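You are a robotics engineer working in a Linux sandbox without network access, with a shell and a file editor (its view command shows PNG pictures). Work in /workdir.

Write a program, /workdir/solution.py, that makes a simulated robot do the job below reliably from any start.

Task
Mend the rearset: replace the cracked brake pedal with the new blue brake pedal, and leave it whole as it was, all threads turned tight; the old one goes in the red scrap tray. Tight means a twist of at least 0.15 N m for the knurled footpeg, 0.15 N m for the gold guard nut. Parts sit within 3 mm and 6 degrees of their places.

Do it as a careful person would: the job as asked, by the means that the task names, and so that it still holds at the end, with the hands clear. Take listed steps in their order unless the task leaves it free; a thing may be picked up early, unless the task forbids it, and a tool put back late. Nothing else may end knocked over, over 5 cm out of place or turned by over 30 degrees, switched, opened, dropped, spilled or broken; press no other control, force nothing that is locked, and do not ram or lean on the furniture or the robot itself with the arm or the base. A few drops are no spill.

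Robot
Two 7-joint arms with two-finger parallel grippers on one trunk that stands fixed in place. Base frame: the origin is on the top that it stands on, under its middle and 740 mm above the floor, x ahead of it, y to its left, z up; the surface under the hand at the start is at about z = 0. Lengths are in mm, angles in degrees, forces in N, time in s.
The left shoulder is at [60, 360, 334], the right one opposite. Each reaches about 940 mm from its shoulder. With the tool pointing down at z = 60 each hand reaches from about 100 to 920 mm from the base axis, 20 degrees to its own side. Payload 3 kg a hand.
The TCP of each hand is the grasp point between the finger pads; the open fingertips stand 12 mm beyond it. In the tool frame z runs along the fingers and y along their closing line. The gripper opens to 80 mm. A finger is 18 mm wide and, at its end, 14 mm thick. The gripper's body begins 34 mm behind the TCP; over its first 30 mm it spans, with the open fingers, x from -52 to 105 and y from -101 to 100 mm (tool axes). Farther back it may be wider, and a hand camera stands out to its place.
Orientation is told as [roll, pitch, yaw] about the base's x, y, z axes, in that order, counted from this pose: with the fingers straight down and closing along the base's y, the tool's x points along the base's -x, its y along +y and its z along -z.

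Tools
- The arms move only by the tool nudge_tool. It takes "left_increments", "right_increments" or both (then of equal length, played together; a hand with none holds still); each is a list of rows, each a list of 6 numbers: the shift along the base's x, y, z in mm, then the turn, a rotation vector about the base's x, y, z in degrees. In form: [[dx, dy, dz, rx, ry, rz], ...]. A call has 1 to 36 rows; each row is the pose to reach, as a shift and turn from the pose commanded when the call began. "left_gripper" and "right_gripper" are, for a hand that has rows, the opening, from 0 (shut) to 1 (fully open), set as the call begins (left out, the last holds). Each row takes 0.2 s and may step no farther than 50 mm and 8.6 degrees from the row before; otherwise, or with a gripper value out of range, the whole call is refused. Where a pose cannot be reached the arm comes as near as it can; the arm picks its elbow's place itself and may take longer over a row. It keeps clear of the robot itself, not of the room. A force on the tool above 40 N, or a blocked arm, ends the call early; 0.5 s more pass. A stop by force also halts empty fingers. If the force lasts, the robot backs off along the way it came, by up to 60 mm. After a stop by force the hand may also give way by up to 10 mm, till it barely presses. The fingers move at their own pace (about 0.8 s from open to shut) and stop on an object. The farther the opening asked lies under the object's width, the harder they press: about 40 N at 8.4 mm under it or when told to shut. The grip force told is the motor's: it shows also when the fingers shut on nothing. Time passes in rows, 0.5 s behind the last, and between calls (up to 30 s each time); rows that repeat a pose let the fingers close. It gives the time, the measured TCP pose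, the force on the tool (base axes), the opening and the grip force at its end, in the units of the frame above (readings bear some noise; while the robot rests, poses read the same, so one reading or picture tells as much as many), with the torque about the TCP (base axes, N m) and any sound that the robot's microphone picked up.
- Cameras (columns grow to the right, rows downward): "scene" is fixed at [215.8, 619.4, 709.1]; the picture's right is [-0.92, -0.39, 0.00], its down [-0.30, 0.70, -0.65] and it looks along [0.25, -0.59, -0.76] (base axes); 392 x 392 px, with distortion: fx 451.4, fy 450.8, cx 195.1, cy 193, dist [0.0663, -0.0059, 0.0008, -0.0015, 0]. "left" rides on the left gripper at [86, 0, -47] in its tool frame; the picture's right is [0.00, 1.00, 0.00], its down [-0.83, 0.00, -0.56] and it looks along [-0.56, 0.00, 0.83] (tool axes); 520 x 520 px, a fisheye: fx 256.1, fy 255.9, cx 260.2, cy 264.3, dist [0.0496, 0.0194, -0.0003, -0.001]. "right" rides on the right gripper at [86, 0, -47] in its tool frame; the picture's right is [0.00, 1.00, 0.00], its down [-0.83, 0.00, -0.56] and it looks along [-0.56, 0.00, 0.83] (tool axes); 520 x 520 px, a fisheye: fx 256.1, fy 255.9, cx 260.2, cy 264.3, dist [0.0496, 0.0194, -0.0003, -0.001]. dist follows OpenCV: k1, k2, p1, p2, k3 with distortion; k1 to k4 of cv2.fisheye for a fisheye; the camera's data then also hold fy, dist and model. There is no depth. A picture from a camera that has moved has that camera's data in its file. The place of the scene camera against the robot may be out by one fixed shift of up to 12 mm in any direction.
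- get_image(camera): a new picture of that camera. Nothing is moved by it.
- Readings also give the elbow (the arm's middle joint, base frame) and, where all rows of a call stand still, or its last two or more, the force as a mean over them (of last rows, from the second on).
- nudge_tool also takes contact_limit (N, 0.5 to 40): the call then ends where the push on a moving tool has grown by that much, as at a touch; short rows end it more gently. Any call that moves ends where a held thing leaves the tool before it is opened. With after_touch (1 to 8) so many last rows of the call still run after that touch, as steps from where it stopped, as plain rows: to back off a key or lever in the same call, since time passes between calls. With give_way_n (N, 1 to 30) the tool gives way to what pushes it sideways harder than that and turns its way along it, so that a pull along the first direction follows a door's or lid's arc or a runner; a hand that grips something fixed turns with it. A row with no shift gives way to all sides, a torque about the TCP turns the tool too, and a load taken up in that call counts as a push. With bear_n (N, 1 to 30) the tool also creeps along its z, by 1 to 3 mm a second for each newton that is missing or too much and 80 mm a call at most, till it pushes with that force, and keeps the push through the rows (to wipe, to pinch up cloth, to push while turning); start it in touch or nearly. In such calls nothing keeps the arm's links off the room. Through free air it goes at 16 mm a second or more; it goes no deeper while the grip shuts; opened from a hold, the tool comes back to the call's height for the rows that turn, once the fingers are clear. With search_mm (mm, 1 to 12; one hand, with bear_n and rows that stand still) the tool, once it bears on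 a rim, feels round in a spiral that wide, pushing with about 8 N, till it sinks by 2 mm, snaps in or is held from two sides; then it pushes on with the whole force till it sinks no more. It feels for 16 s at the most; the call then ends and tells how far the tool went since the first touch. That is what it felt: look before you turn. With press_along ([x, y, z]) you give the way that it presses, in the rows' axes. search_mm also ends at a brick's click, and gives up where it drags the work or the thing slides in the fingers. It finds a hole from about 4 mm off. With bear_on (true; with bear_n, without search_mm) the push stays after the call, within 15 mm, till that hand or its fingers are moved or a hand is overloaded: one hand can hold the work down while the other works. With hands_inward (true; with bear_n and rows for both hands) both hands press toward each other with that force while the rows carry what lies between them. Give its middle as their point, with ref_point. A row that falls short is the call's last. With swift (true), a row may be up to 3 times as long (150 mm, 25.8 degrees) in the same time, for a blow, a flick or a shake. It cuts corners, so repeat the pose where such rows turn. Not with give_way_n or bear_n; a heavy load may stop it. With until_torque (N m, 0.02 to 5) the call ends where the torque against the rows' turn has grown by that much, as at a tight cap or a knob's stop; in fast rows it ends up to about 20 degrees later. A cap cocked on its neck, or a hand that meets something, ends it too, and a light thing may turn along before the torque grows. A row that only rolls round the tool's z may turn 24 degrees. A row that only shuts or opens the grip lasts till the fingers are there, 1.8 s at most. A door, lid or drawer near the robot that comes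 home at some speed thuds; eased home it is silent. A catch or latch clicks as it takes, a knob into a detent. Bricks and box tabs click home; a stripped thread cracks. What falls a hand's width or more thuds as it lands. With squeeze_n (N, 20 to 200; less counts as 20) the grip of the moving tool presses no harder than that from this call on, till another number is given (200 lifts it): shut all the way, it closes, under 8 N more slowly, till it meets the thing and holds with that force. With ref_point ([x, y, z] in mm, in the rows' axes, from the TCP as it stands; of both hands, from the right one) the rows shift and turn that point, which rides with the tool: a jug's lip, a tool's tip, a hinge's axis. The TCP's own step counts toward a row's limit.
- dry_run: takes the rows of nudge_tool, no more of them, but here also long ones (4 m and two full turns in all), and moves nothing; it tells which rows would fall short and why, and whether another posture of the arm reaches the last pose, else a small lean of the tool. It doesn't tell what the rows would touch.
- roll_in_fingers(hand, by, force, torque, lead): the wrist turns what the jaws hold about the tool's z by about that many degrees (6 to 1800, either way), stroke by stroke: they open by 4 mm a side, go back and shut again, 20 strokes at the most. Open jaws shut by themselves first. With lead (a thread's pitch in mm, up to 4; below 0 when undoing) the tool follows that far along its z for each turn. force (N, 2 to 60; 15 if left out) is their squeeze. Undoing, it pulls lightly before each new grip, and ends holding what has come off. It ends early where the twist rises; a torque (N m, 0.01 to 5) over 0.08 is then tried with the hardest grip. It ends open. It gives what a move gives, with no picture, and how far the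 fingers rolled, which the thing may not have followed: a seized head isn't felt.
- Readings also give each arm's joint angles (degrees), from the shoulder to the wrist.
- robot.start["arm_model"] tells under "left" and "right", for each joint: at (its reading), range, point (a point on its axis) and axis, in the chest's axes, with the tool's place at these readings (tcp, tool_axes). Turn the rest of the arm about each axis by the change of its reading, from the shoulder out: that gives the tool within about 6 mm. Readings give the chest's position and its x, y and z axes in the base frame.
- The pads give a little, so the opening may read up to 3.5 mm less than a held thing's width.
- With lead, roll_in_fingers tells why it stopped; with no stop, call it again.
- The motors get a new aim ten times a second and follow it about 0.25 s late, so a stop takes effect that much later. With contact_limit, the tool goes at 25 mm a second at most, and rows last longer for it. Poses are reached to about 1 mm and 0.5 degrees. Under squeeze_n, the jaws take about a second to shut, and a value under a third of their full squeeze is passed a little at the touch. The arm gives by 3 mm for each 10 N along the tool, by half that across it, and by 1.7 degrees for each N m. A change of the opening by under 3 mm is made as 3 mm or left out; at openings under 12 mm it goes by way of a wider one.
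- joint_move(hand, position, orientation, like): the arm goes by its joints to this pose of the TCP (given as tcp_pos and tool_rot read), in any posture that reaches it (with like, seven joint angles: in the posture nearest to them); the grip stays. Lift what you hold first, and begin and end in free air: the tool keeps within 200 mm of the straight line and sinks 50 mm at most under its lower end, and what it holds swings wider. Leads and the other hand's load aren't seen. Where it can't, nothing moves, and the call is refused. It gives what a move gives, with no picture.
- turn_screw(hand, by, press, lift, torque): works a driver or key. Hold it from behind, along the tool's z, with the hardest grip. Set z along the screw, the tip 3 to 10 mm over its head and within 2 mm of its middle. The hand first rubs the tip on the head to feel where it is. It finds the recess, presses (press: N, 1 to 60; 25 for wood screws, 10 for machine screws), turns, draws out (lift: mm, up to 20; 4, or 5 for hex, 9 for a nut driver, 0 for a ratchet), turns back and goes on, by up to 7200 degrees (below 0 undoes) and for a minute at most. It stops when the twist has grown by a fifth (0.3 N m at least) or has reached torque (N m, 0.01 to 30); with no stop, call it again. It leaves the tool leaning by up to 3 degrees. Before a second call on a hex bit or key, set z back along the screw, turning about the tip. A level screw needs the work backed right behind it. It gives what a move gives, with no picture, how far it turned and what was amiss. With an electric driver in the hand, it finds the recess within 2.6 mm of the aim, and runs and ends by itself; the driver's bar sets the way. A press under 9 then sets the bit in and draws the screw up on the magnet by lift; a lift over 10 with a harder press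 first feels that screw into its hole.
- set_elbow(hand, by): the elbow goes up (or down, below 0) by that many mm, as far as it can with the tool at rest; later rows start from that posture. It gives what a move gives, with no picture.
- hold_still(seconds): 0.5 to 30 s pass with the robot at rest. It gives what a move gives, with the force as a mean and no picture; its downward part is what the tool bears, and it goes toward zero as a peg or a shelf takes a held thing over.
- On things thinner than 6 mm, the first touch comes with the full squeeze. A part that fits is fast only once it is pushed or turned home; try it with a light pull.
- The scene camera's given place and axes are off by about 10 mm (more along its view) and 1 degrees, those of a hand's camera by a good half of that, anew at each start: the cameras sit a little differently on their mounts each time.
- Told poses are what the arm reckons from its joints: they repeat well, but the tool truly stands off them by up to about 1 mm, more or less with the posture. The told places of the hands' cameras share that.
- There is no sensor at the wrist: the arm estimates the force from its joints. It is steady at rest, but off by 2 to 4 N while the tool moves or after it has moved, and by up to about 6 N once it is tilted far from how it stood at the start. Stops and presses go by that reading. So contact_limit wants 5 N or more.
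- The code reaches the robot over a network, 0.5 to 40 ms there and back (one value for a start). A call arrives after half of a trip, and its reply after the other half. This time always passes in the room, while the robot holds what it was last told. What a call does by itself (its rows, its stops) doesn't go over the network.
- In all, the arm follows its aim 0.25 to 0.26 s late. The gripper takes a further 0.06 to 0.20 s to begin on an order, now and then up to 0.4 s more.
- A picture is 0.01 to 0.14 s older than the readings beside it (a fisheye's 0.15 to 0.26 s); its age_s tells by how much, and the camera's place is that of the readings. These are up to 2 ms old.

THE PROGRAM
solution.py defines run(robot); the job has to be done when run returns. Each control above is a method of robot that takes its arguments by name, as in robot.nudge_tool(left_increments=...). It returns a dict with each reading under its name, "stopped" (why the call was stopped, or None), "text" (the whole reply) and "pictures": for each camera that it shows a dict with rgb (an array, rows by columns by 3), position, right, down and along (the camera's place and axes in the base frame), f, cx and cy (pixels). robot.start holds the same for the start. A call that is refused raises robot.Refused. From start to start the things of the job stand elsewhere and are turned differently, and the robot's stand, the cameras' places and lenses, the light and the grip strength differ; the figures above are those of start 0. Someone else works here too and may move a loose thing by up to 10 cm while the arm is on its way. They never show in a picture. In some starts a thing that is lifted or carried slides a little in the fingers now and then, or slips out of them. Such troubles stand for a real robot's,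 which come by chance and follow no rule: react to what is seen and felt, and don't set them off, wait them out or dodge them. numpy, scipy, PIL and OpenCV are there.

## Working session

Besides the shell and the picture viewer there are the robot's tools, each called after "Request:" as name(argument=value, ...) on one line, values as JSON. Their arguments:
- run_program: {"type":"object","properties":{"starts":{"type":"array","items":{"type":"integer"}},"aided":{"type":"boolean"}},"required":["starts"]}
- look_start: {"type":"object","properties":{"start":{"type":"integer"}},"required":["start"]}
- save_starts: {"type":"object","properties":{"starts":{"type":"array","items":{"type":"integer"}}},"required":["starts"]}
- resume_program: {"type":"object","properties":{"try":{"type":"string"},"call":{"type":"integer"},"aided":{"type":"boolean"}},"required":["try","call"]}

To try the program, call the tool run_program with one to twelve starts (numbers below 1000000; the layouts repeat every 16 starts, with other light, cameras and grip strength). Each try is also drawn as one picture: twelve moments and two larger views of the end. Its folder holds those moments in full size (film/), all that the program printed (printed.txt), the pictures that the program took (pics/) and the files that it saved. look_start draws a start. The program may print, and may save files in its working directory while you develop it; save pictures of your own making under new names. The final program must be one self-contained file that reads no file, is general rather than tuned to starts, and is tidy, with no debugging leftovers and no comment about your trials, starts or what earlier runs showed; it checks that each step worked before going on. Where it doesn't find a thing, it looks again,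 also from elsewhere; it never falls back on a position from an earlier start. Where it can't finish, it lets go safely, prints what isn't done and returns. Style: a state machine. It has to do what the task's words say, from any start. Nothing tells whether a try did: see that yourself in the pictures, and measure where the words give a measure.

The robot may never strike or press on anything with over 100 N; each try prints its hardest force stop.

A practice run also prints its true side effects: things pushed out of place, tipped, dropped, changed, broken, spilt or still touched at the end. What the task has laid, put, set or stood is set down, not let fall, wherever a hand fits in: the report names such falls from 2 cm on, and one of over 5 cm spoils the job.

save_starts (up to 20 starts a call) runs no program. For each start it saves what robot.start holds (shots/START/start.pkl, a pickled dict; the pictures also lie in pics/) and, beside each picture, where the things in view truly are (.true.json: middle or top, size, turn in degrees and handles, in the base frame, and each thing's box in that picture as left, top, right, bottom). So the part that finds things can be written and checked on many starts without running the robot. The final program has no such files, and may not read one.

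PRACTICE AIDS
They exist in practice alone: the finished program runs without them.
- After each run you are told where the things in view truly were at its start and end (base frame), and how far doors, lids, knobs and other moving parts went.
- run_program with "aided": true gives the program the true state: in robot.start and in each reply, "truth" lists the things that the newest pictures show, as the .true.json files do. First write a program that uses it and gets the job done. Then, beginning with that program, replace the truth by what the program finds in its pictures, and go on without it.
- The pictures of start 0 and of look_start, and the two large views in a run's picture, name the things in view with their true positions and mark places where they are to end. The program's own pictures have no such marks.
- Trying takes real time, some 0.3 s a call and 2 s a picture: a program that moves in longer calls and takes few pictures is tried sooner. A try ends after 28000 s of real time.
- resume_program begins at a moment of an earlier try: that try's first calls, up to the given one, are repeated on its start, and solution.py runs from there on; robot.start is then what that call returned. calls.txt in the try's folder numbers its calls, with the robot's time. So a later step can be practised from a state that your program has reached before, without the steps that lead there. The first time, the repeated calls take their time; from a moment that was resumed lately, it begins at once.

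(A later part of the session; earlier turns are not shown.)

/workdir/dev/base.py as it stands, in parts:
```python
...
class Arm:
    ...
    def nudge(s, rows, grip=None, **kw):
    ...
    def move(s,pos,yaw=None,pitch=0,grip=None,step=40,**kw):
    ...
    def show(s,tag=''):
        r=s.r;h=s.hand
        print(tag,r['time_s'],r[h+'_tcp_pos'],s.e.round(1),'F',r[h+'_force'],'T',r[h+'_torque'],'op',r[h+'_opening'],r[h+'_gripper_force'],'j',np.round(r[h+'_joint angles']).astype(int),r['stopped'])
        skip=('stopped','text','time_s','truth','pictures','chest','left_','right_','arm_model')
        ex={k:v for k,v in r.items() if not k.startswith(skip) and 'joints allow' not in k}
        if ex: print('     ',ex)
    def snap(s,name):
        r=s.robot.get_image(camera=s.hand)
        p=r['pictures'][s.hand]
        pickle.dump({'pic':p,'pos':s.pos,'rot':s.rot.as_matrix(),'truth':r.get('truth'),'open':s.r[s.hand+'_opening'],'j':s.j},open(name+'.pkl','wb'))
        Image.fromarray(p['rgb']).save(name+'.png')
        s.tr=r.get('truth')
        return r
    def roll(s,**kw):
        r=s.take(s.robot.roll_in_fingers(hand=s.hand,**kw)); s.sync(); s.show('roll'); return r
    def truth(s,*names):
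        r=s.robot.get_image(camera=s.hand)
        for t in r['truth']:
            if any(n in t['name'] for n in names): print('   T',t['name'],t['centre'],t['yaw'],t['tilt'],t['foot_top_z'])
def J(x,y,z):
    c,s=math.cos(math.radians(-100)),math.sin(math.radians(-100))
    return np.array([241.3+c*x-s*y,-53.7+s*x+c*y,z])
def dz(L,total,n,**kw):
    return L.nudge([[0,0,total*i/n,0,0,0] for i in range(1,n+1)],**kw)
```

```bash
cd /workdir/runs/009_start0; cut -c1-150 printed.txt; tail -3 calls.txt
```

```text
 699.4 [271.4, -279.2, 13.6] [  0.1   0.2 -75.2] F [-1.1, -0.5, -0.2] T [-0.05, -0.04, -0.13] op 48.1 0.1 j [ 42  56  34  93 -41  44  20] None
grip 700.5 [271.4, -279.2, 13.5] [  0.1   0.2 -75.2] F [-1.3, -0.5, -0.2] T [-0.09, -0.05, -0.15] op 29.3 40.0 j [ 42  56  34  93 -41  44  20] None
 702.1 [272.1, -278.7, 123.5] [  0.    0.3 -75.2] F [-1.7, -0.4, -1.9] T [-0.07, -0.25, -0.15] op 29.3 39.8 j [ 37  45  41  96 -36  53  17] None
   T blue brake pedal [283.0, -316.0, 133.0] -67.0 0 [110.0, 157.0]
over (0, 0, 0) 705.1 [240.8, -53.6, 77.8] [  -0.2    0.1 -108. ] F [-1.0, -0.4, -0.8] T [0.03, -0.17, -0.12] op 29.3 39.8 j [  9  25  50 143 -44  28 -
  down 709.4 [241.2, -53.4, 43.5] [  -0.1    0.1 -108. ] F [-2.0, 0.4, 2.1] T [0.0, -0.26, -0.07] op 29.3 40.2 j [ 16  30  42 141 -52  25  -5] None
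   T blue brake pedal [231.0, -91.0, 53.0] -99.0 0 [30.0, 76.0]
over (2, 0, 0) 713.8 [240.9, -55.2, 77.8] [  -0.2    0.1 -108. ] F [-0.9, -1.2, -0.4] T [0.12, -0.22, -0.14] op 29.3 40.4 j [ 10  25  50 143 -44  28 -
  down 716.8 [241.0, -55.5, 58.5] [  -0.2    0.2 -108. ] F [0.2, -0.2, -0.7] T [0.13, -0.01, -0.14] op 29.3 39.8 j [ 14  28  45 142 -48  26  -7] stopp
   T blue brake pedal [231.0, -94.0, 66.0] -99.0 3 [39.0, 94.0]
over (0, 0, 2.5) 721.1 [240.9, -53.8, 78.1] [   0.2   -0.2 -105.8] F [0.4, -0.4, -1.4] T [-0.03, -0.06, -0.22] op 29.3 40.2 j [ 11  24  49 144 -43  26
  down 724.8 [240.9, -54.0, 51.7] [   0.2   -0.1 -105.8] F [-0.4, -1.6, 0.4] T [0.15, -0.14, 0.02] op 29.0 40.5 j [ 16  28  42 142 -49  25  -4] stoppe
   T blue brake pedal [232.0, -94.0, 54.0] -96.0 11 [13.0, 94.0]
over (0, 0, -2.5) 729.1 [241.8, -53.5, 77.9] [   0.2   -0.1 -110.2] F [-0.7, -0.6, -0.4] T [0.01, -0.21, -0.15] op 29.0 39.7 j [ 11  24  49 144 -44  2
  down 732.8 [240.9, -53.9, 51.5] [   0.1   -0.2 -110.2] F [-1.2, 0.3, -0.1] T [-0.16, -0.1, -0.09] op 29.0 40.0 j [ 16  28  43 142 -50  25  -8] stopp
   T blue brake pedal [229.0, -93.0, 54.0] -100.0 11 [14.0, 94.0]
over (-2.5, 0, 0) 737.1 [242.1, -50.7, 77.2] [   0.     0.2 -108.3] F [-1.5, -0.7, -0.8] T [0.02, -0.31, -0.18] op 29.0 40.1 j [ 11  24  48 144 -42  2
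  down 739.9 [243.0, -51.7, 61.3] [   0.     0.2 -108.3] F [-1.0, -0.8, -0.5] T [0.04, -0.29, -0.21] op 29.3 40.1 j [ 14  26  44 143 -46  25  -9] stop
   T blue brake pedal [232.0, -91.0, 64.0] -98.0 11 [23.0, 104.0]
over (0, 0, 0) 744.3 [240.5, -52.9, 77.7] [   0.     0.2 -107.8] F [-1.5, -0.6, -1.8] T [0.01, -0.32, -0.19] op 29.0 40.3 j [ 12  23  48 144 -42  27 -
  down 747.9 [240.9, -53.8, 51.6] [   0.     0.1 -107.8] F [0.1, -0.4, 1.0] T [-0.15, -0.19, -0.16] op 29.0 40.0 j [ 17  28  42 142 -48  24  -7] stopp
   T blue brake pedal [230.0, -94.0, 54.0] -98.0 11 [13.0, 94.0]
   T blue brake pedal [230.0, -94.0, 54.0] -98.0 11 [14.0, 94.0]
grip 755.2 [94.0, -108.3, 19.2] [ -0.1  -0.3 -99.9] F [-1.4, -0.7, -1.7] T [0.0, -0.21, -0.19] op 11.3 39.8 j [ 42  34  35 136 -54  23  24] None
   T heel guard [116.0, -126.0, 109.0] -100.0 0 [100.0, 119.0]
over (0, 0, 0) 759.4 [255.2, 10.2, 92.8] [  -0.2   -0.2 -100. ] F [-0.2, 0.1, -2.2] T [-0.01, -0.1, -0.08] op 11.3 40.1 j [ -1  12  56 155 -29  21 -19
  down 763.1 [255.3, 9.2, 73.2] [ -0.2  -0.2 -99.9] F [-0.8, -0.2, 0.6] T [0.0, -0.11, -0.04] op 11.3 40.0 j [  6  17  47 153 -38  19 -12] stopped in 
   T heel guard [277.0, -9.0, 64.0] -100.0 0 [54.0, 73.0]
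over (1.2, 0, 0) 767.6 [255.1, 8.3, 92.9] [  0.3   0.1 -99.9] F [-0.7, 0.0, -1.0] T [-0.03, -0.21, -0.11] op 11.3 39.8 j [  0  12  55 154 -30  21 -17]
  down 769.3 [255.0, 8.5, 87.4] [  0.3   0.  -99.9] F [-0.3, 0.0, -1.2] T [0.03, -0.14, -0.13] op 11.3 40.0 j [  2  14  52 154 -33  20 -15] stopped in
   T heel guard [277.0, -9.0, 78.0] -100.0 1 [68.0, 89.0]
over (-1.2, 0, 0) 773.6 [256.0, 9.3, 92.9] [  -0.3    0.2 -100.4] F [-1.0, -0.3, -0.3] T [-0.01, -0.14, -0.12] op 11.3 39.8 j [ -1  12  55 154 -29  21
  down 777.3 [255.6, 9.6, 73.3] [  -0.3    0.2 -100.4] F [-2.1, 0.9, -0.1] T [-0.16, -0.21, -0.12] op 11.3 39.3 j [  6  16  47 153 -37  20 -13] stoppe
   T heel guard [277.0, -8.0, 64.0] -100.0 1 [54.0, 74.0]
over (0, 1.2, 0) 781.6 [257.0, 8.9, 93.1] [ -0.1  -0.2 -99.9] F [0.3, -0.7, -1.1] T [-0.06, -0.09, -0.12] op 11.3 39.9 j [  0  12  55 154 -29  21 -19]
  down 783.2 [257.0, 9.0, 88.4] [  0.   -0.2 -99.9] F [0.2, -0.6, -1.4] T [-0.07, -0.08, -0.11] op 11.3 40.3 j [  2  13  52 154 -31  20 -17] stopped i
   T heel guard [279.0, -9.0, 79.0] -100.0 1 [69.0, 90.0]
over (0, -1.2, 0) 787.5 [253.6, 8.8, 93.1] [  0.3   0.1 -99.9] F [-1.5, -0.5, -0.1] T [-0.05, -0.23, -0.08] op 11.3 39.8 j [  1  12  55 155 -29  21 -1
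  down 789.1 [253.6, 8.3, 87.5] [  0.3   0.  -99.9] F [-0.8, -0.1, 0.8] T [-0.02, -0.18, -0.22] op 11.3 39.8 j [  3  13  52 154 -32  20 -16] stopped i
   T heel guard [275.0, -9.0, 79.0] -100.0 2 [68.0, 90.0]
over (0, 0, 0) 793.5 [255.6, 8.9, 93.6] [ -0.2   0.1 -99.9] F [-0.8, -1.0, -2.4] T [0.04, -0.19, -0.14] op 11.3 39.9 j [  0  12  55 154 -28  21 -19] N
  down 797.1 [255.4, 9.1, 73.4] [ -0.2   0.2 -99.9] F [-1.7, -1.0, -0.2] T [0.02, -0.18, -0.19] op 11.3 40.0 j [  7  16  46 153 -37  20 -12] stopped i
   T heel guard [277.0, -8.0, 64.0] -100.0 1 [53.0, 74.0]
254 793.5 s nudge_tool
255 797.1 s nudge_tool
256 797.2 s get_image
```

```bash
cd /workdir; cat dev/base.py > solution.py; cat >> solution.py <<'EOF'
def run(robot):
    R=Arm(robot,'right'); L=Arm(robot,'left')
    L.nudge([[0]*6]*2,grip=0.4); dz(L,50,3)
    L.move([409,20,120],-145,grip=0.5); L.move([409,20,60],-145); L.snap('m0'); L.move([409.3,20,15.5],-145,step=15); L.show(); L.snap('m1')
    L.nudge([[0]*6]*2,grip=0,squeeze_n=20); L.show('grip'); dz(L,100,5); L.snap('m2'); L.truth('nut')
    for i,(dx,dy) in enumerate([(0,0),(1.0,0),(-1.0,0),(0,1.0),(0,-1.0),(2,0),(0,-2),(0,0)]):
        L.move(J(-74+dx,46+dy,100),-20); L.move(J(-74+dx,46+dy,89),-20); L.show('over %s'%((dx,dy),)); 
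        if i==0: L.snap('m3')
        dz(L,-14,14,contact_limit=6); L.show('  down'); L.truth('nut')
        if i==0: L.snap('m4')
        if i<7: dz(L,95-L.pos[2],10,contact_limit=15); L.show('  up')
    r=L.roll(by=360,force=15,lead=1.0,torque=0.25); L.truth('nut')
    r=L.roll(by=1080,force=15,lead=1.0,torque=0.25); L.truth('nut')
    for k in range(3):
        r=L.roll(by=1080,force=15,lead=1.0,torque=0.25); L.truth('nut')
        if r['stopped']: break
    print(r['text'][-600:]); L.snap('m5')
EOF
```

```text
(no output)
```

Request:
resume_program(try="runs/009_start0", call=255, aided=true)

```text
start 0: the program ran to its end; ended at 1006 s after 59 calls; force stops 0; side effects: none; picture: runs/010_start0/film.png
truly, at the start (base frame, mm): blue brake pedal middle [283.0, -316.0, 23.0], turned -67.0 degrees; heel guard middle [277.0, -8.0, 64.0], turned -100.0 degrees; knurled footpeg middle [241.0, -54.0, 87.0], turned -100.0 degrees; gold guard nut middle [299.0, 11.0, 66.0], turned -100.0 degrees; gold guard nut middle [296.0, -39.0, 66.0], turned -100.0 degrees; cracked brake pedal middle [230.0, -91.0, 53.0], turned -100.0 degrees; red scrap tray top [342.0, 172.0, 4.0], turned -100.0 degrees; awning degreaser can middle [714.0, 349.0, 107.0], turned -100.0 degrees; awning silicone spray can middle [545.0, -596.0, 107.0], turned -100.0 degrees; steel drip pan middle [542.0, 380.0, 10.0], turned -100.0 degrees; rearset leaflet middle [573.0, -127.0, 133.0], turned -107.0 degrees; awning copper paste tin middle [426.0, -580.0, 34.0], turned -100.0 degrees; red scrap tray middle [342.0, 172.0, 15.0], turned -100.0 degrees
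truly, at the end (base frame, mm): blue brake pedal middle [230.0, -92.0, 54.0], turned -100.0 degrees; heel guard middle [277.0, -8.0, 64.0], turned -100.0 degrees; knurled footpeg middle [384.0, -130.0, 40.0], turned 80.0 degrees; gold guard nut middle [299.0, 11.0, 67.0], turned 2.0 degrees; gold guard nut middle [402.0, -34.0, 8.0], turned 147.0 degrees; cracked brake pedal middle [344.0, 178.0, 27.0], turned -2.0 degrees; red scrap tray top [342.0, 172.0, 4.0], turned -100.0 degrees; red scrap tray middle [342.0, 172.0, 15.0], turned -100.0 degrees; rearset leaflet middle [573.0, -127.0, 133.0], turned -107.0 degrees; awning silicone spray can middle [545.0, -596.0, 107.0], turned -100.0 degrees; awning copper paste tin middle [426.0, -580.0, 34.0], turned -100.0 degrees; steel drip pan middle [542.0, 380.0, 10.0], turned -100.0 degrees
ded pose now lies on the row's line, as far along as the tool got
   T gold guard nut [299.0, 11.0, 72.0] 2.0 0 [65.0, 80.0]
   T gold guard nut [402.0, -34.0, 8.0] 147.0 0 [0.0, 15.0]
  up 856.7 [297.1, 11.4, 95.2] [  0.1   0.  -20.1] F [-1.2, 0.3, -2.1] T [-0.05, -0.24, -0.31] op 20.0 18.6 j [ 16  10  36 152 -18  21  48] None
over (0, 0) 858.5 [298.8, 11.6, 89.1] [  0.1   0.  -20.1] F [-0.2, -1.6, 0.5] T [0.16, -0.1, -0.07] op 20.0 17.8 j [ 17  12  35 151 -20  20  50] None
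  down 860.6 [298.4, 11.4, 82.4] [  0.1   0.  -20.1] F [-0.6, -0.5, 1.3] T [-0.02, -0.19, -0.08] op 20.0 18.7 j [ 18  13  33 151 -22  20  51] stopped in row 8 (left hand): the force on the tool changed by as much as was asked; the commanded pose now lies on the row's line, as far along as the tool got
   T gold guard nut [299.0, 11.0, 72.0] 2.0 0 [65.0, 80.0]
   T gold guard nut [402.0, -34.0, 8.0] 147.0 0 [0.0, 15.0]
roll 879.7 [299.6, 11.0, 81.9] [  -0.1   -0.1 -199.8] F [-1.5, -0.6, -1.7] T [0.05, -0.18, -0.11] op 31.9 0.2 j [ -12   25   59  148  -50   28 -109] None
      {'fingers rolled': 360.0, 'strokes': 3}
   T gold guard nut [299.0, 11.0, 71.0] 3.0 0 [64.0, 79.0]
   T gold guard nut [402.0, -34.0, 8.0] 147.0 0 [0.0, 15.0]
roll 940.2 [299.4, 10.5, 78.8] [   0.    -0.4 -290.3] F [-1.6, 0.5, 0.2] T [-0.09, -0.23, -0.08] op 31.9 0.1 j [ -20   35   66  146  -63   36 -191] None
      {'fingers rolled': 990.0, 'strokes': 7}
   T gold guard nut [299.0, 11.0, 69.0] 93.0 0 [61.0, 76.0]
   T gold guard nut [402.0, -34.0, 8.0] 147.0 0 [0.0, 15.0]
roll 1005.9 [299.5, 11.2, 78.2] [  -0.4    0.4 -159. ] F [-0.5, -0.8, -1.9] T [0.1, -0.12, -0.09] op 32.2 0.0 j [  3  18  46 149 -37  22 -76] the twist at the wrist rose to the torque asked for
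      {'fingers rolled': 815.0, 'strokes': 7}
   T gold guard nut [299.0, 11.0, 67.0] 2.0 0 [59.0, 74.0]
   T gold guard nut [402.0, -34.0, 8.0] 147.0 0 [0.0, 15.0]
oint angles: [2.9, 18.0, 46.0, 149.2, -37.2, 22.5, -76.5]
left_elbow: [208.9, 292.8, 617.0]
right_tcp_pos: [552.2, -360.5, 365.5]
right_tool_rot: [0.0, 0.0, 0.0]
right_force: [0.0, 0.1, -1.3]
right_mean force: [-0.13, 0.03, -1.19]
right_torque: [0.14, -0.07, -0.11]
right_opening: 80.0
right_gripper_force: 0.0
right_joint angles: [-0.3, -10.9, 0.2, 125.9, 0.0, 65.0, -0.1]
right_elbow: [80.9, -360.1, 660.0]
chest position: [0.0, 0.0, 334.0]
chest axes: [[1.0, 0.0, 0.0], [0.0, 1.0, 0.0], [0.0, 0.0, 1.0]]
fingers rolled: 815.0
strokes: 7
stopped: the twist at the wrist rose to the torque asked for
```

```bash
cd /workdir/runs/010_start0; cut -c1-210 printed.txt | grep -v "402.0, -34"; tail -12 calls.txt
```

```text
 804.0 [409.2, 19.8, 15.6] [   0.1    0.  -145.1] F [-0.1, -1.7, 0.4] T [0.13, -0.05, -0.05] op 40.3 0.1 j [  0  38  37 133 -55  27 -62] None
grip 805.9 [409.2, 19.8, 15.3] [   0.1    0.  -145.1] F [-0.3, -1.8, 0.6] T [0.13, -0.07, -0.05] op 20.0 18.7 j [  0  38  37 133 -55  26 -62] None
   T gold guard nut [408.0, 20.0, 108.0] -123.0 0 [100.0, 115.0]
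over (0, 0) 812.6 [299.4, 11.2, 88.7] [  0.   -0.2 -20. ] F [-0.6, -2.3, -0.8] T [0.24, -0.08, -0.13] op 20.0 18.4 j [ 16  12  35 151 -21  20  50] None
  down 815.2 [299.2, 10.9, 80.8] [  0.   -0.2 -20. ] F [-1.5, -2.1, -0.7] T [0.23, -0.3, -0.22] op 20.0 17.8 j [ 18  14  33 151 -24  19  53] stopped in row 10 (left hand): the force on the tool changed by as mu
   T gold guard nut [299.0, 11.0, 72.0] 3.0 0 [65.0, 80.0]
  up 817.9 [299.7, 11.4, 94.9] [  0.1  -0.2 -20. ] F [-1.0, -0.7, -2.3] T [0.02, -0.25, -0.18] op 20.0 18.0 j [ 16  11  36 151 -18  21  49] None
over (1.0, 0) 819.7 [299.8, 10.3, 88.6] [  0.   -0.2 -20. ] F [-1.3, -0.3, 0.5] T [0.03, -0.14, -0.11] op 20.0 18.6 j [ 17  12  35 151 -21  20  51] None
  down 821.6 [299.6, 10.3, 84.0] [  0.1  -0.2 -20. ] F [-1.0, 0.0, -0.2] T [0.03, -0.18, -0.18] op 20.0 18.3 j [ 17  13  34 151 -22  20  52] stopped in row 7 (left hand): the force on the tool changed by as muc
   T gold guard nut [299.0, 10.0, 76.0] 3.0 0 [68.0, 83.0]
  up 824.1 [299.2, 10.5, 94.8] [  0.1  -0.2 -20. ] F [-1.3, -2.3, -1.2] T [0.21, -0.23, -0.2] op 20.0 18.6 j [ 16  11  36 151 -18  21  49] None
over (-1.0, 0) 826.0 [299.6, 12.1, 88.8] [  0.    0.4 -20.1] F [-0.7, -0.9, -1.1] T [0.02, -0.28, -0.08] op 20.0 18.5 j [ 16  12  36 151 -19  21  49] None
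  down 828.4 [299.4, 10.9, 81.3] [ -0.1   0.4 -20.2] F [-2.7, -7.4, -3.9] T [0.09, -0.24, -0.05] op 20.0 18.0 j [ 17  14  34 151 -22  20  51] stopped in row 10 (left hand): the force on the tool changed by as m
   T gold guard nut [299.0, 11.0, 72.0] 2.0 0 [65.0, 80.0]
  up 830.9 [300.0, 12.3, 95.3] [  0.    0.4 -20.1] F [-1.5, -2.1, 0.3] T [0.15, -0.32, -0.13] op 20.0 18.1 j [ 15  11  37 151 -17  21  47] None
over (0, 1.0) 832.7 [300.8, 12.2, 89.5] [ -0.1  -0.3 -20.1] F [-2.6, -1.0, -0.3] T [0.05, -0.27, -0.1] op 20.0 18.0 j [ 16  12  35 151 -20  20  50] None
  down 834.8 [299.9, 11.5, 84.9] [ -0.1  -0.2 -20.2] F [-4.5, -1.2, 0.9] T [0.1, -0.21, -0.16] op 20.0 18.0 j [ 17  13  34 151 -22  19  51] stopped in row 8 (left hand): the force on the tool changed by as much
   T gold guard nut [300.0, 11.0, 76.0] 2.0 0 [69.0, 84.0]
  up 837.3 [301.3, 12.9, 95.2] [ -0.1  -0.3 -20.1] F [-1.2, -0.3, -0.6] T [0.01, -0.18, -0.24] op 20.0 18.6 j [ 16  10  36 152 -18  21  48] None
over (0, -1.0) 839.1 [299.6, 12.0, 89.0] [  0.3   0.1 -19.6] F [-1.0, -0.7, -1.2] T [0.12, -0.15, -0.04] op 20.0 18.6 j [ 17  12  35 151 -20  21  50] None
  down 841.5 [299.1, 11.1, 81.7] [  0.1   0.  -19.6] F [-1.6, -2.0, -1.1] T [0.06, -0.27, -0.12] op 20.0 18.3 j [ 18  13  33 151 -23  20  52] stopped in row 9 (left hand): the force on the tool changed by as mu
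   T gold guard nut [299.0, 11.0, 72.0] 3.0 0 [65.0, 80.0]
  up 844.0 [299.5, 12.4, 94.9] [  0.1   0.  -19.6] F [-1.1, 0.4, -3.7] T [-0.04, -0.33, -0.24] op 20.0 19.0 j [ 16  10  36 152 -18  21  49] None
over (2, 0) 845.8 [299.3, 10.6, 89.0] [  0.1   0.  -20.1] F [-2.4, -1.0, -0.5] T [0.16, -0.33, -0.13] op 20.0 18.1 j [ 17  12  35 151 -20  20  50] None
  down 847.5 [299.3, 10.2, 85.5] [  0.1   0.  -20.1] F [-2.8, -1.0, -0.5] T [0.17, -0.26, -0.13] op 20.0 18.2 j [ 17  13  34 151 -21  20  51] stopped in row 6 (left hand): the force on the tool changed by as mu
   T gold guard nut [299.0, 10.0, 76.0] 2.0 0 [69.0, 84.0]
  up 850.0 [299.3, 10.3, 95.0] [  0.1   0.  -20.1] F [-2.7, -1.0, -2.2] T [0.06, -0.34, -0.32] op 20.0 19.0 j [ 16  11  36 151 -18  21  48] None
over (0, -2) 851.8 [297.9, 11.4, 89.0] [  0.1   0.  -20.1] F [-1.0, -0.9, -0.9] T [0.05, -0.18, -0.04] op 20.0 18.4 j [ 17  12  35 151 -20  20  50] None
  down 854.2 [298.5, 11.2, 82.0] [  0.   -0.1 -20.1] F [-0.4, -1.3, -1.0] T [0.09, -0.2, -0.07] op 20.0 18.5 j [ 18  13  33 151 -22  19  52] stopped in row 9 (left hand): the force on the tool changed by as muc
   T gold guard nut [299.0, 11.0, 72.0] 2.0 0 [65.0, 80.0]
  up 856.7 [297.1, 11.4, 95.2] [  0.1   0.  -20.1] F [-1.2, 0.3, -2.1] T [-0.05, -0.24, -0.31] op 20.0 18.6 j [ 16  10  36 152 -18  21  48] None
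over (0, 0) 858.5 [298.8, 11.6, 89.1] [  0.1   0.  -20.1] F [-0.2, -1.6, 0.5] T [0.16, -0.1, -0.07] op 20.0 17.8 j [ 17  12  35 151 -20  20  50] None
  down 860.6 [298.4, 11.4, 82.4] [  0.1   0.  -20.1] F [-0.6, -0.5, 1.3] T [-0.02, -0.19, -0.08] op 20.0 18.7 j [ 18  13  33 151 -22  20  51] stopped in row 8 (left hand): the force on the tool changed by as mu
   T gold guard nut [299.0, 11.0, 72.0] 2.0 0 [65.0, 80.0]
roll 879.7 [299.6, 11.0, 81.9] [  -0.1   -0.1 -199.8] F [-1.5, -0.6, -1.7] T [0.05, -0.18, -0.11] op 31.9 0.2 j [ -12   25   59  148  -50   28 -109] None
      {'fingers rolled': 360.0, 'strokes': 3}
   T gold guard nut [299.0, 11.0, 71.0] 3.0 0 [64.0, 79.0]
roll 940.2 [299.4, 10.5, 78.8] [   0.    -0.4 -290.3] F [-1.6, 0.5, 0.2] T [-0.09, -0.23, -0.08] op 31.9 0.1 j [ -20   35   66  146  -63   36 -191] None
      {'fingers rolled': 990.0, 'strokes': 7}
   T gold guard nut [299.0, 11.0, 69.0] 93.0 0 [61.0, 76.0]
roll 1005.9 [299.5, 11.2, 78.2] [  -0.4    0.4 -159. ] F [-0.5, -0.8, -1.9] T [0.1, -0.12, -0.09] op 32.2 0.0 j [  3  18  46 149 -37  22 -76] the twist at the wrist rose to the torque asked for
      {'fingers rolled': 815.0, 'strokes': 7}
   T gold guard nut [299.0, 11.0, 67.0] 2.0 0 [59.0, 74.0]
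oint angles: [2.9, 18.0, 46.0, 149.2, -37.2, 22.5, -76.5]
left_elbow: [208.9, 292.8, 617.0]
right_tcp_pos: [552.2, -360.5, 365.5]
right_tool_rot: [0.0, 0.0, 0.0]
right_force: [0.0, 0.1, -1.3]
right_mean force: [-0.13, 0.03, -1.19]
right_torque: [0.14, -0.07, -0.11]
right_opening: 80.0
right_gripper_force: 0.0
right_joint angles: [-0.3, -10.9, 0.2, 125.9, 0.0, 65.0, -0.1]
right_elbow: [80.9, -360.1, 660.0]
chest position: [0.0, 0.0, 334.0]
chest axes: [[1.0, 0.0, 0.0], [0.0, 1.0, 0.0], [0.0, 0.0, 1.0]]
fingers rolled: 815.0
strokes: 7
stopped: the twist at the wrist rose to the torque asked for
303 856.7 s nudge_tool
304 857.6 s nudge_tool
305 858.5 s nudge_tool
306 860.6 s nudge_tool
307 860.6 s get_image
308 879.7 s roll_in_fingers
309 879.8 s get_image
310 940.2 s roll_in_fingers
311 940.2 s get_image
312 1005.9 s roll_in_fingers
313 1005.9 s get_image
314 1005.9 s get_image
```

```bash
cd /workdir; ls; ls runs; cat dev/base.py; cat dev/vis.py; cat dev/ba.py; cat dev/mont.py
```

```text
dev
pics
runs
shots
solution.py
start0
002_start0
003_start0
004_start0
005_start0
006_start0
007_start0
008_start0
009_start0
010_start0
import numpy as np, math, pickle, json
from scipy.spatial.transform import Rotation as Rot
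from PIL import Image
np.set_printoptions(suppress=True,linewidth=200)
R0 = np.diag([-1.0, 1.0, -1.0])
def rpy(r,p,y): return Rot.from_euler('xyz',[r,p,y],degrees=True)
class Arm:
    def __init__(s, robot, hand):
        s.robot=robot; s.hand=hand; s.side=1 if hand=='left' else -1; s.take(robot.start); s.sync()
    def take(s, r):
        s.r=r
        s.pos=np.array(r[s.hand+'_tcp_pos'],float); e=r[s.hand+'_tool_rot']; s.rot=rpy(*e)
        s.j=r[s.hand+'_joint angles']
        g=math.degrees(math.atan2(s.pos[1]-360*s.side,s.pos[0]-60))+s.side*s.j[6]
        s.yaw=g+(e[2]-g+180)%360-180
        s.e=np.array([e[0],e[1],s.yaw])
        return r
    def sync(s): s.cpos=s.pos.copy(); s.ce=s.e.copy()
    def nudge(s, rows, grip=None, **kw):
        kw[s.hand+'_increments']=[list(map(float,r)) for r in rows]
        if grip is not None: kw[s.hand+'_gripper']=grip
        r=s.take(s.robot.nudge_tool(**kw))
        if r['stopped'] or 'bear_n' in kw or any('out of reach' in k for k in r): s.sync()
        else:
            s.cpos=s.cpos+rows[-1][:3]
            e=(Rot.from_rotvec(rows[-1][3:],degrees=True)*rpy(*s.ce)).as_euler('xyz',degrees=True)
            e[2]=s.yaw+(e[2]-s.yaw+180)%360-180; s.ce=e
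        return r
    def move(s,pos,yaw=None,pitch=0,grip=None,step=40,**kw):
        if yaw is None: yaw=s.ce[2]
        e1=np.array([0,pitch,yaw]); pos=np.array(pos,float)
        for _ in range(3):
            d=pos-s.cpos; de=e1-s.ce
            n=max(1,math.ceil(np.linalg.norm(d)/step),math.ceil(np.linalg.norm(de)/8))
            m=min(n,20)if np.linalg.norm(de)>160 else min(n,34)
            rows=[np.r_[d*(i+1)/n,(rpy(*(s.ce+de*(i+1)/n))*rpy(*s.ce).inv()).as_rotvec(degrees=True)] for i in range(m)]
            r=s.nudge(rows+[rows[-1]],grip,**kw)
            if m==n: break
        if np.linalg.norm(s.pos-pos)>3 and 'contact_limit' not in kw:
            s.show('MISS'); raise RuntimeError('missed %s'%pos)
        return r
    def show(s,tag=''):
        r=s.r;h=s.hand
        print(tag,r['time_s'],r[h+'_tcp_pos'],s.e.round(1),'F',r[h+'_force'],'T',r[h+'_torque'],'op',r[h+'_opening'],r[h+'_gripper_force'],'j',np.round(r[h+'_joint angles']).astype(int),r['stopped'])
        skip=('stopped','text','time_s','truth','pictures','chest','left_','right_','arm_model')
        ex={k:v for k,v in r.items() if not k.startswith(skip) and 'joints allow' not in k}
        if ex: print('     ',ex)
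    def snap(s,name):
        r=s.robot.get_image(camera=s.hand)
        p=r['pictures'][s.hand]
        pickle.dump({'pic':p,'pos':s.pos,'rot':s.rot.as_matrix(),'truth':r.get('truth'),'open':s.r[s.hand+'_opening'],'j':s.j},open(name+'.pkl','wb'))
        Image.fromarray(p['rgb']).save(name+'.png')
        s.tr=r.get('truth')
        return r
    def roll(s,**kw):
        r=s.take(s.robot.roll_in_fingers(hand=s.hand,**kw)); s.sync(); s.show('roll'); return r
    def truth(s,*names):
        r=s.robot.get_image(camera=s.hand)
        for t in r['truth']:
            if any(n in t['name'] for n in names): print('   T',t['name'],t['centre'],t['yaw'],t['tilt'],t['foot_top_z'])
def J(x,y,z):
    c,s=math.cos(math.radians(-100)),math.sin(math.radians(-100))
    return np.array([241.3+c*x-s*y,-53.7+s*x+c*y,z])
def dz(L,total,n,**kw):
    return L.nudge([[0,0,total*i/n,0,0,0] for i in range(1,n+1)],**kw)
import numpy as np, cv2, pickle, math
from scipy.spatial.transform import Rotation as Rot
class View:
    def __init__(s,p,corr=np.zeros(6)):
        s.p=p; s.rgb=p['rgb']; s.c0=np.array(p['position'],float)
        M=np.array([p['right'],p['down'],p['along']],float).T
        u,_,vt=np.linalg.svd(M); s.R0=u@vt
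        s.f=np.array([p['f'],p['fy']]); s.cc=np.array([p['cx'],p['cy']]); s.k=np.array(p['dist'])
        s.set(corr)
    def set(s,corr):
        s.c=s.c0+s.R0@corr[:3]; s.R=s.R0@Rot.from_rotvec(corr[3:6],degrees=True).as_matrix(); return s
    def proj(s,P):
        q=(np.asarray(P,float)-s.c)@s.R
        r=np.hypot(q[...,0],q[...,1])+1e-12; t=np.arctan2(r,q[...,2]); t2=t*t; k=s.k
        td=t*(1+t2*(k[0]+t2*(k[1]+t2*(k[2]+t2*k[3]))))
        return q[...,:2]*(td/r)[...,None]*s.f+s.cc
    def ray(s,uv):
        m=(np.asarray(uv,float)-s.cc)/s.f; td=np.hypot(m[...,0],m[...,1])+1e-12; t=td.copy(); k=s.k
        for _ in range(8):
            t2=t*t; t=td/(1+t2*(k[0]+t2*(k[1]+t2*(k[2]+t2*k[3]))))
        d=np.concatenate([m*(np.sin(t)/td)[...,None],np.cos(t)[...,None]],-1)
        return d@s.R.T
    def onplane(s,uv,z):
        d=s.ray(uv); return s.c+d*((z-s.c[2])/d[...,2])[...,None]
    def sample(s,P,img=None):
        uv=s.proj(P).astype(np.float32)
        return cv2.remap(s.rgb if img is None else img,uv[...,0],uv[...,1],cv2.INTER_CUBIC)
def load(f,corr=np.zeros(6)):
    d=pickle.load(open(f,'rb')); v=View(d['pic'],corr); v.d=d; return v
def frame(x,y,yaw):
    c,s=math.cos(math.radians(yaw)),math.sin(math.radians(yaw))
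    R=np.array([[c,-s,0],[s,c,0],[0,0,1]]); o=np.array([x,y,0.])
    return lambda P: np.asarray(P,float)@R.T+o
def ortho(v,F,z,x0,x1,y0,y1,res=4,grid=10):
    xs=np.arange(x0,x1,1/res); ys=np.arange(y1,y0,-1/res)
    X,Y=np.meshgrid(xs,ys); im=v.sample(F(np.stack([X,Y,np.full_like(X,z)],-1))).copy()
    if grid:
        ov=im.copy()
        for x in range(int(math.ceil(x0/grid)*grid),x1,grid):
            u=int((x-x0)*res); cv2.line(ov,(u,0),(u,im.shape[0]),(255,255,0) if x else (255,0,255),1)
        for y in range(int(math.ceil(y0/grid)*grid),y1,grid):
            u=int((y1-y)*res); cv2.line(ov,(0,u),(im.shape[1],u),(255,255,0) if y else (255,0,255),1)
        im=cv2.addWeighted(im,0.75,ov,0.25,0)
        for x in range(int(math.ceil(x0/grid)*grid),x1,grid):
            if x%(2*grid)==0: cv2.putText(im,str(x),(int((x-x0)*res)+1,12),0,0.4,(255,255,255),1)
        for y in range(int(math.ceil(y0/grid)*grid),y1,grid):
            if y%(2*grid)==0: cv2.putText(im,str(y),(1,int((y1-y)*res)-1),0,0.4,(255,255,255),1)
    return im
def save(f,im): cv2.imwrite(f,np.ascontiguousarray(im[...,::-1]))
import sys,glob; sys.path.insert(0,'/workdir/dev')
from vis import *
from scipy.optimize import least_squares
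def blob(v,F,b,rad=12,res=6):
    xs=np.arange(-rad,rad,1/res); X,Y=np.meshgrid(xs,xs)
    P=F(np.stack([X+b[0],Y+b[1],np.full_like(X,b[2])],-1))
    uv=v.proj(P)
    if uv.min()<5 or uv.max()>514 or np.hypot(*(uv.reshape(-1,2)-260).T).max()>290: return None
    im=v.sample(P).astype(float); g=cv2.GaussianBlur(im.mean(2),(0,0),2)
    disc=(np.hypot(X,Y)<b[3]*0.8).astype(float); ring=((np.hypot(X,Y)>b[3]*1.15)&(np.hypot(X,Y)<b[3]*1.6)).astype(float)
    sc=cv2.filter2D(g,-1,disc/disc.sum()-ring/ring.sum(),borderType=cv2.BORDER_REPLICATE)
    sc[np.hypot(X,Y)>rad-b[3]-1]=-1e9
    i=np.unravel_index(sc.argmax(),sc.shape)
    if sc[i]<20: return None
    d=np.hypot(X-X[i],Y-Y[i]); top=np.median(g[d<b[3]*0.6]); bg=np.median(g[(d>b[3]*1.2)&(d<b[3]*1.6)])
    m=(np.abs(g-top)<(top-bg)/2)&(d<b[3]*1.5)
    n,l=cv2.connectedComponents(m.astype(np.uint8)); m=l==l[i]
    if not m[i]: return None
    a=m.sum()/res**2
    if not 0.7<a/(np.pi*b[3]**2)<1.3: return None
    return v.proj(F([X[m].mean()+b[0],Y[m].mean()+b[1],b[2]])),a
def run(files,B,corr=np.zeros(6),F=frame(241,-54,-100)):
    vs=[load(f) for f in files]
    for it in range(3):
        obs=[]
        for i,v in enumerate(vs):
            v.set(corr)
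            for k,b in enumerate(B):
                o=blob(v,F,b,rad=14 if it==0 else 9)
                if o is not None: obs.append((i,k,o[0],o[1]))
        def res(x):
            for v in vs: v.set(x[:6])
            P=F(x[6:].reshape(-1,3))
            return np.concatenate([vs[i].proj(P[k])-uv for i,k,uv,a in obs])
        r=least_squares(res,np.r_[corr,B[:,:3].ravel()],loss='cauchy',f_scale=0.5 if it else 2)
        corr=r.x[:6]; B[:,:3]=r.x[6:].reshape(-1,3)
        e=np.hypot(*r.fun.reshape(-1,2).T)
        print(len(obs),'med',np.median(e).round(2),corr.round(2))
    print(B.round(2)); print([np.sqrt(np.median([o[3] for o in obs if o[1]==k])/np.pi).round(2) for k in range(len(B))])
    for i,f in enumerate(files): print(f[-14:],[(o[1],round(float(x),1)) for o,x in zip(obs,e) if o[0]==i])
    return corr,B
if __name__=='__main__':
    B=np.array([[-109,-53,11,4.8],[95,-53,11,4.8],[95,87,11,4.8],[-109,87,11,4.8],[4,69,29,5.8],[46,77,29,5.8]],float)
    R='/workdir/runs/'
    files=[R+'004_start0/%s.pkl'%n for n in 's0 s1 s2 f0 f2 f3'.split()]+[R+'005_start0/%s.pkl'%n for n in 'a0 a1 a2 n0 n3 n4'.split()]+[R+'007_start0/%s.pkl'%n for n in 'n5 g0 g1 g2 g3 g4'.split()]
    run(files,B)
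import sys
from PIL import Image
# usage: mont.py out cols scale rot files...
out,cols,scale,rot=sys.argv[1],int(sys.argv[2]),float(sys.argv[3]),int(sys.argv[4])
ims=[Image.open(f).convert('RGB') for f in sys.argv[5:]]
ims=[i.rotate(rot).resize((int(i.width*scale),int(i.height*scale)),Image.LANCZOS) for i in ims]
w=max(i.width for i in ims);h=max(i.height for i in ims)
im=Image.new('RGB',(w*cols,h*((len(ims)+cols-1)//cols)))
for k,i in enumerate(ims): im.paste(i,(w*(k%cols),h*(k//cols)))
im.save(out)
```

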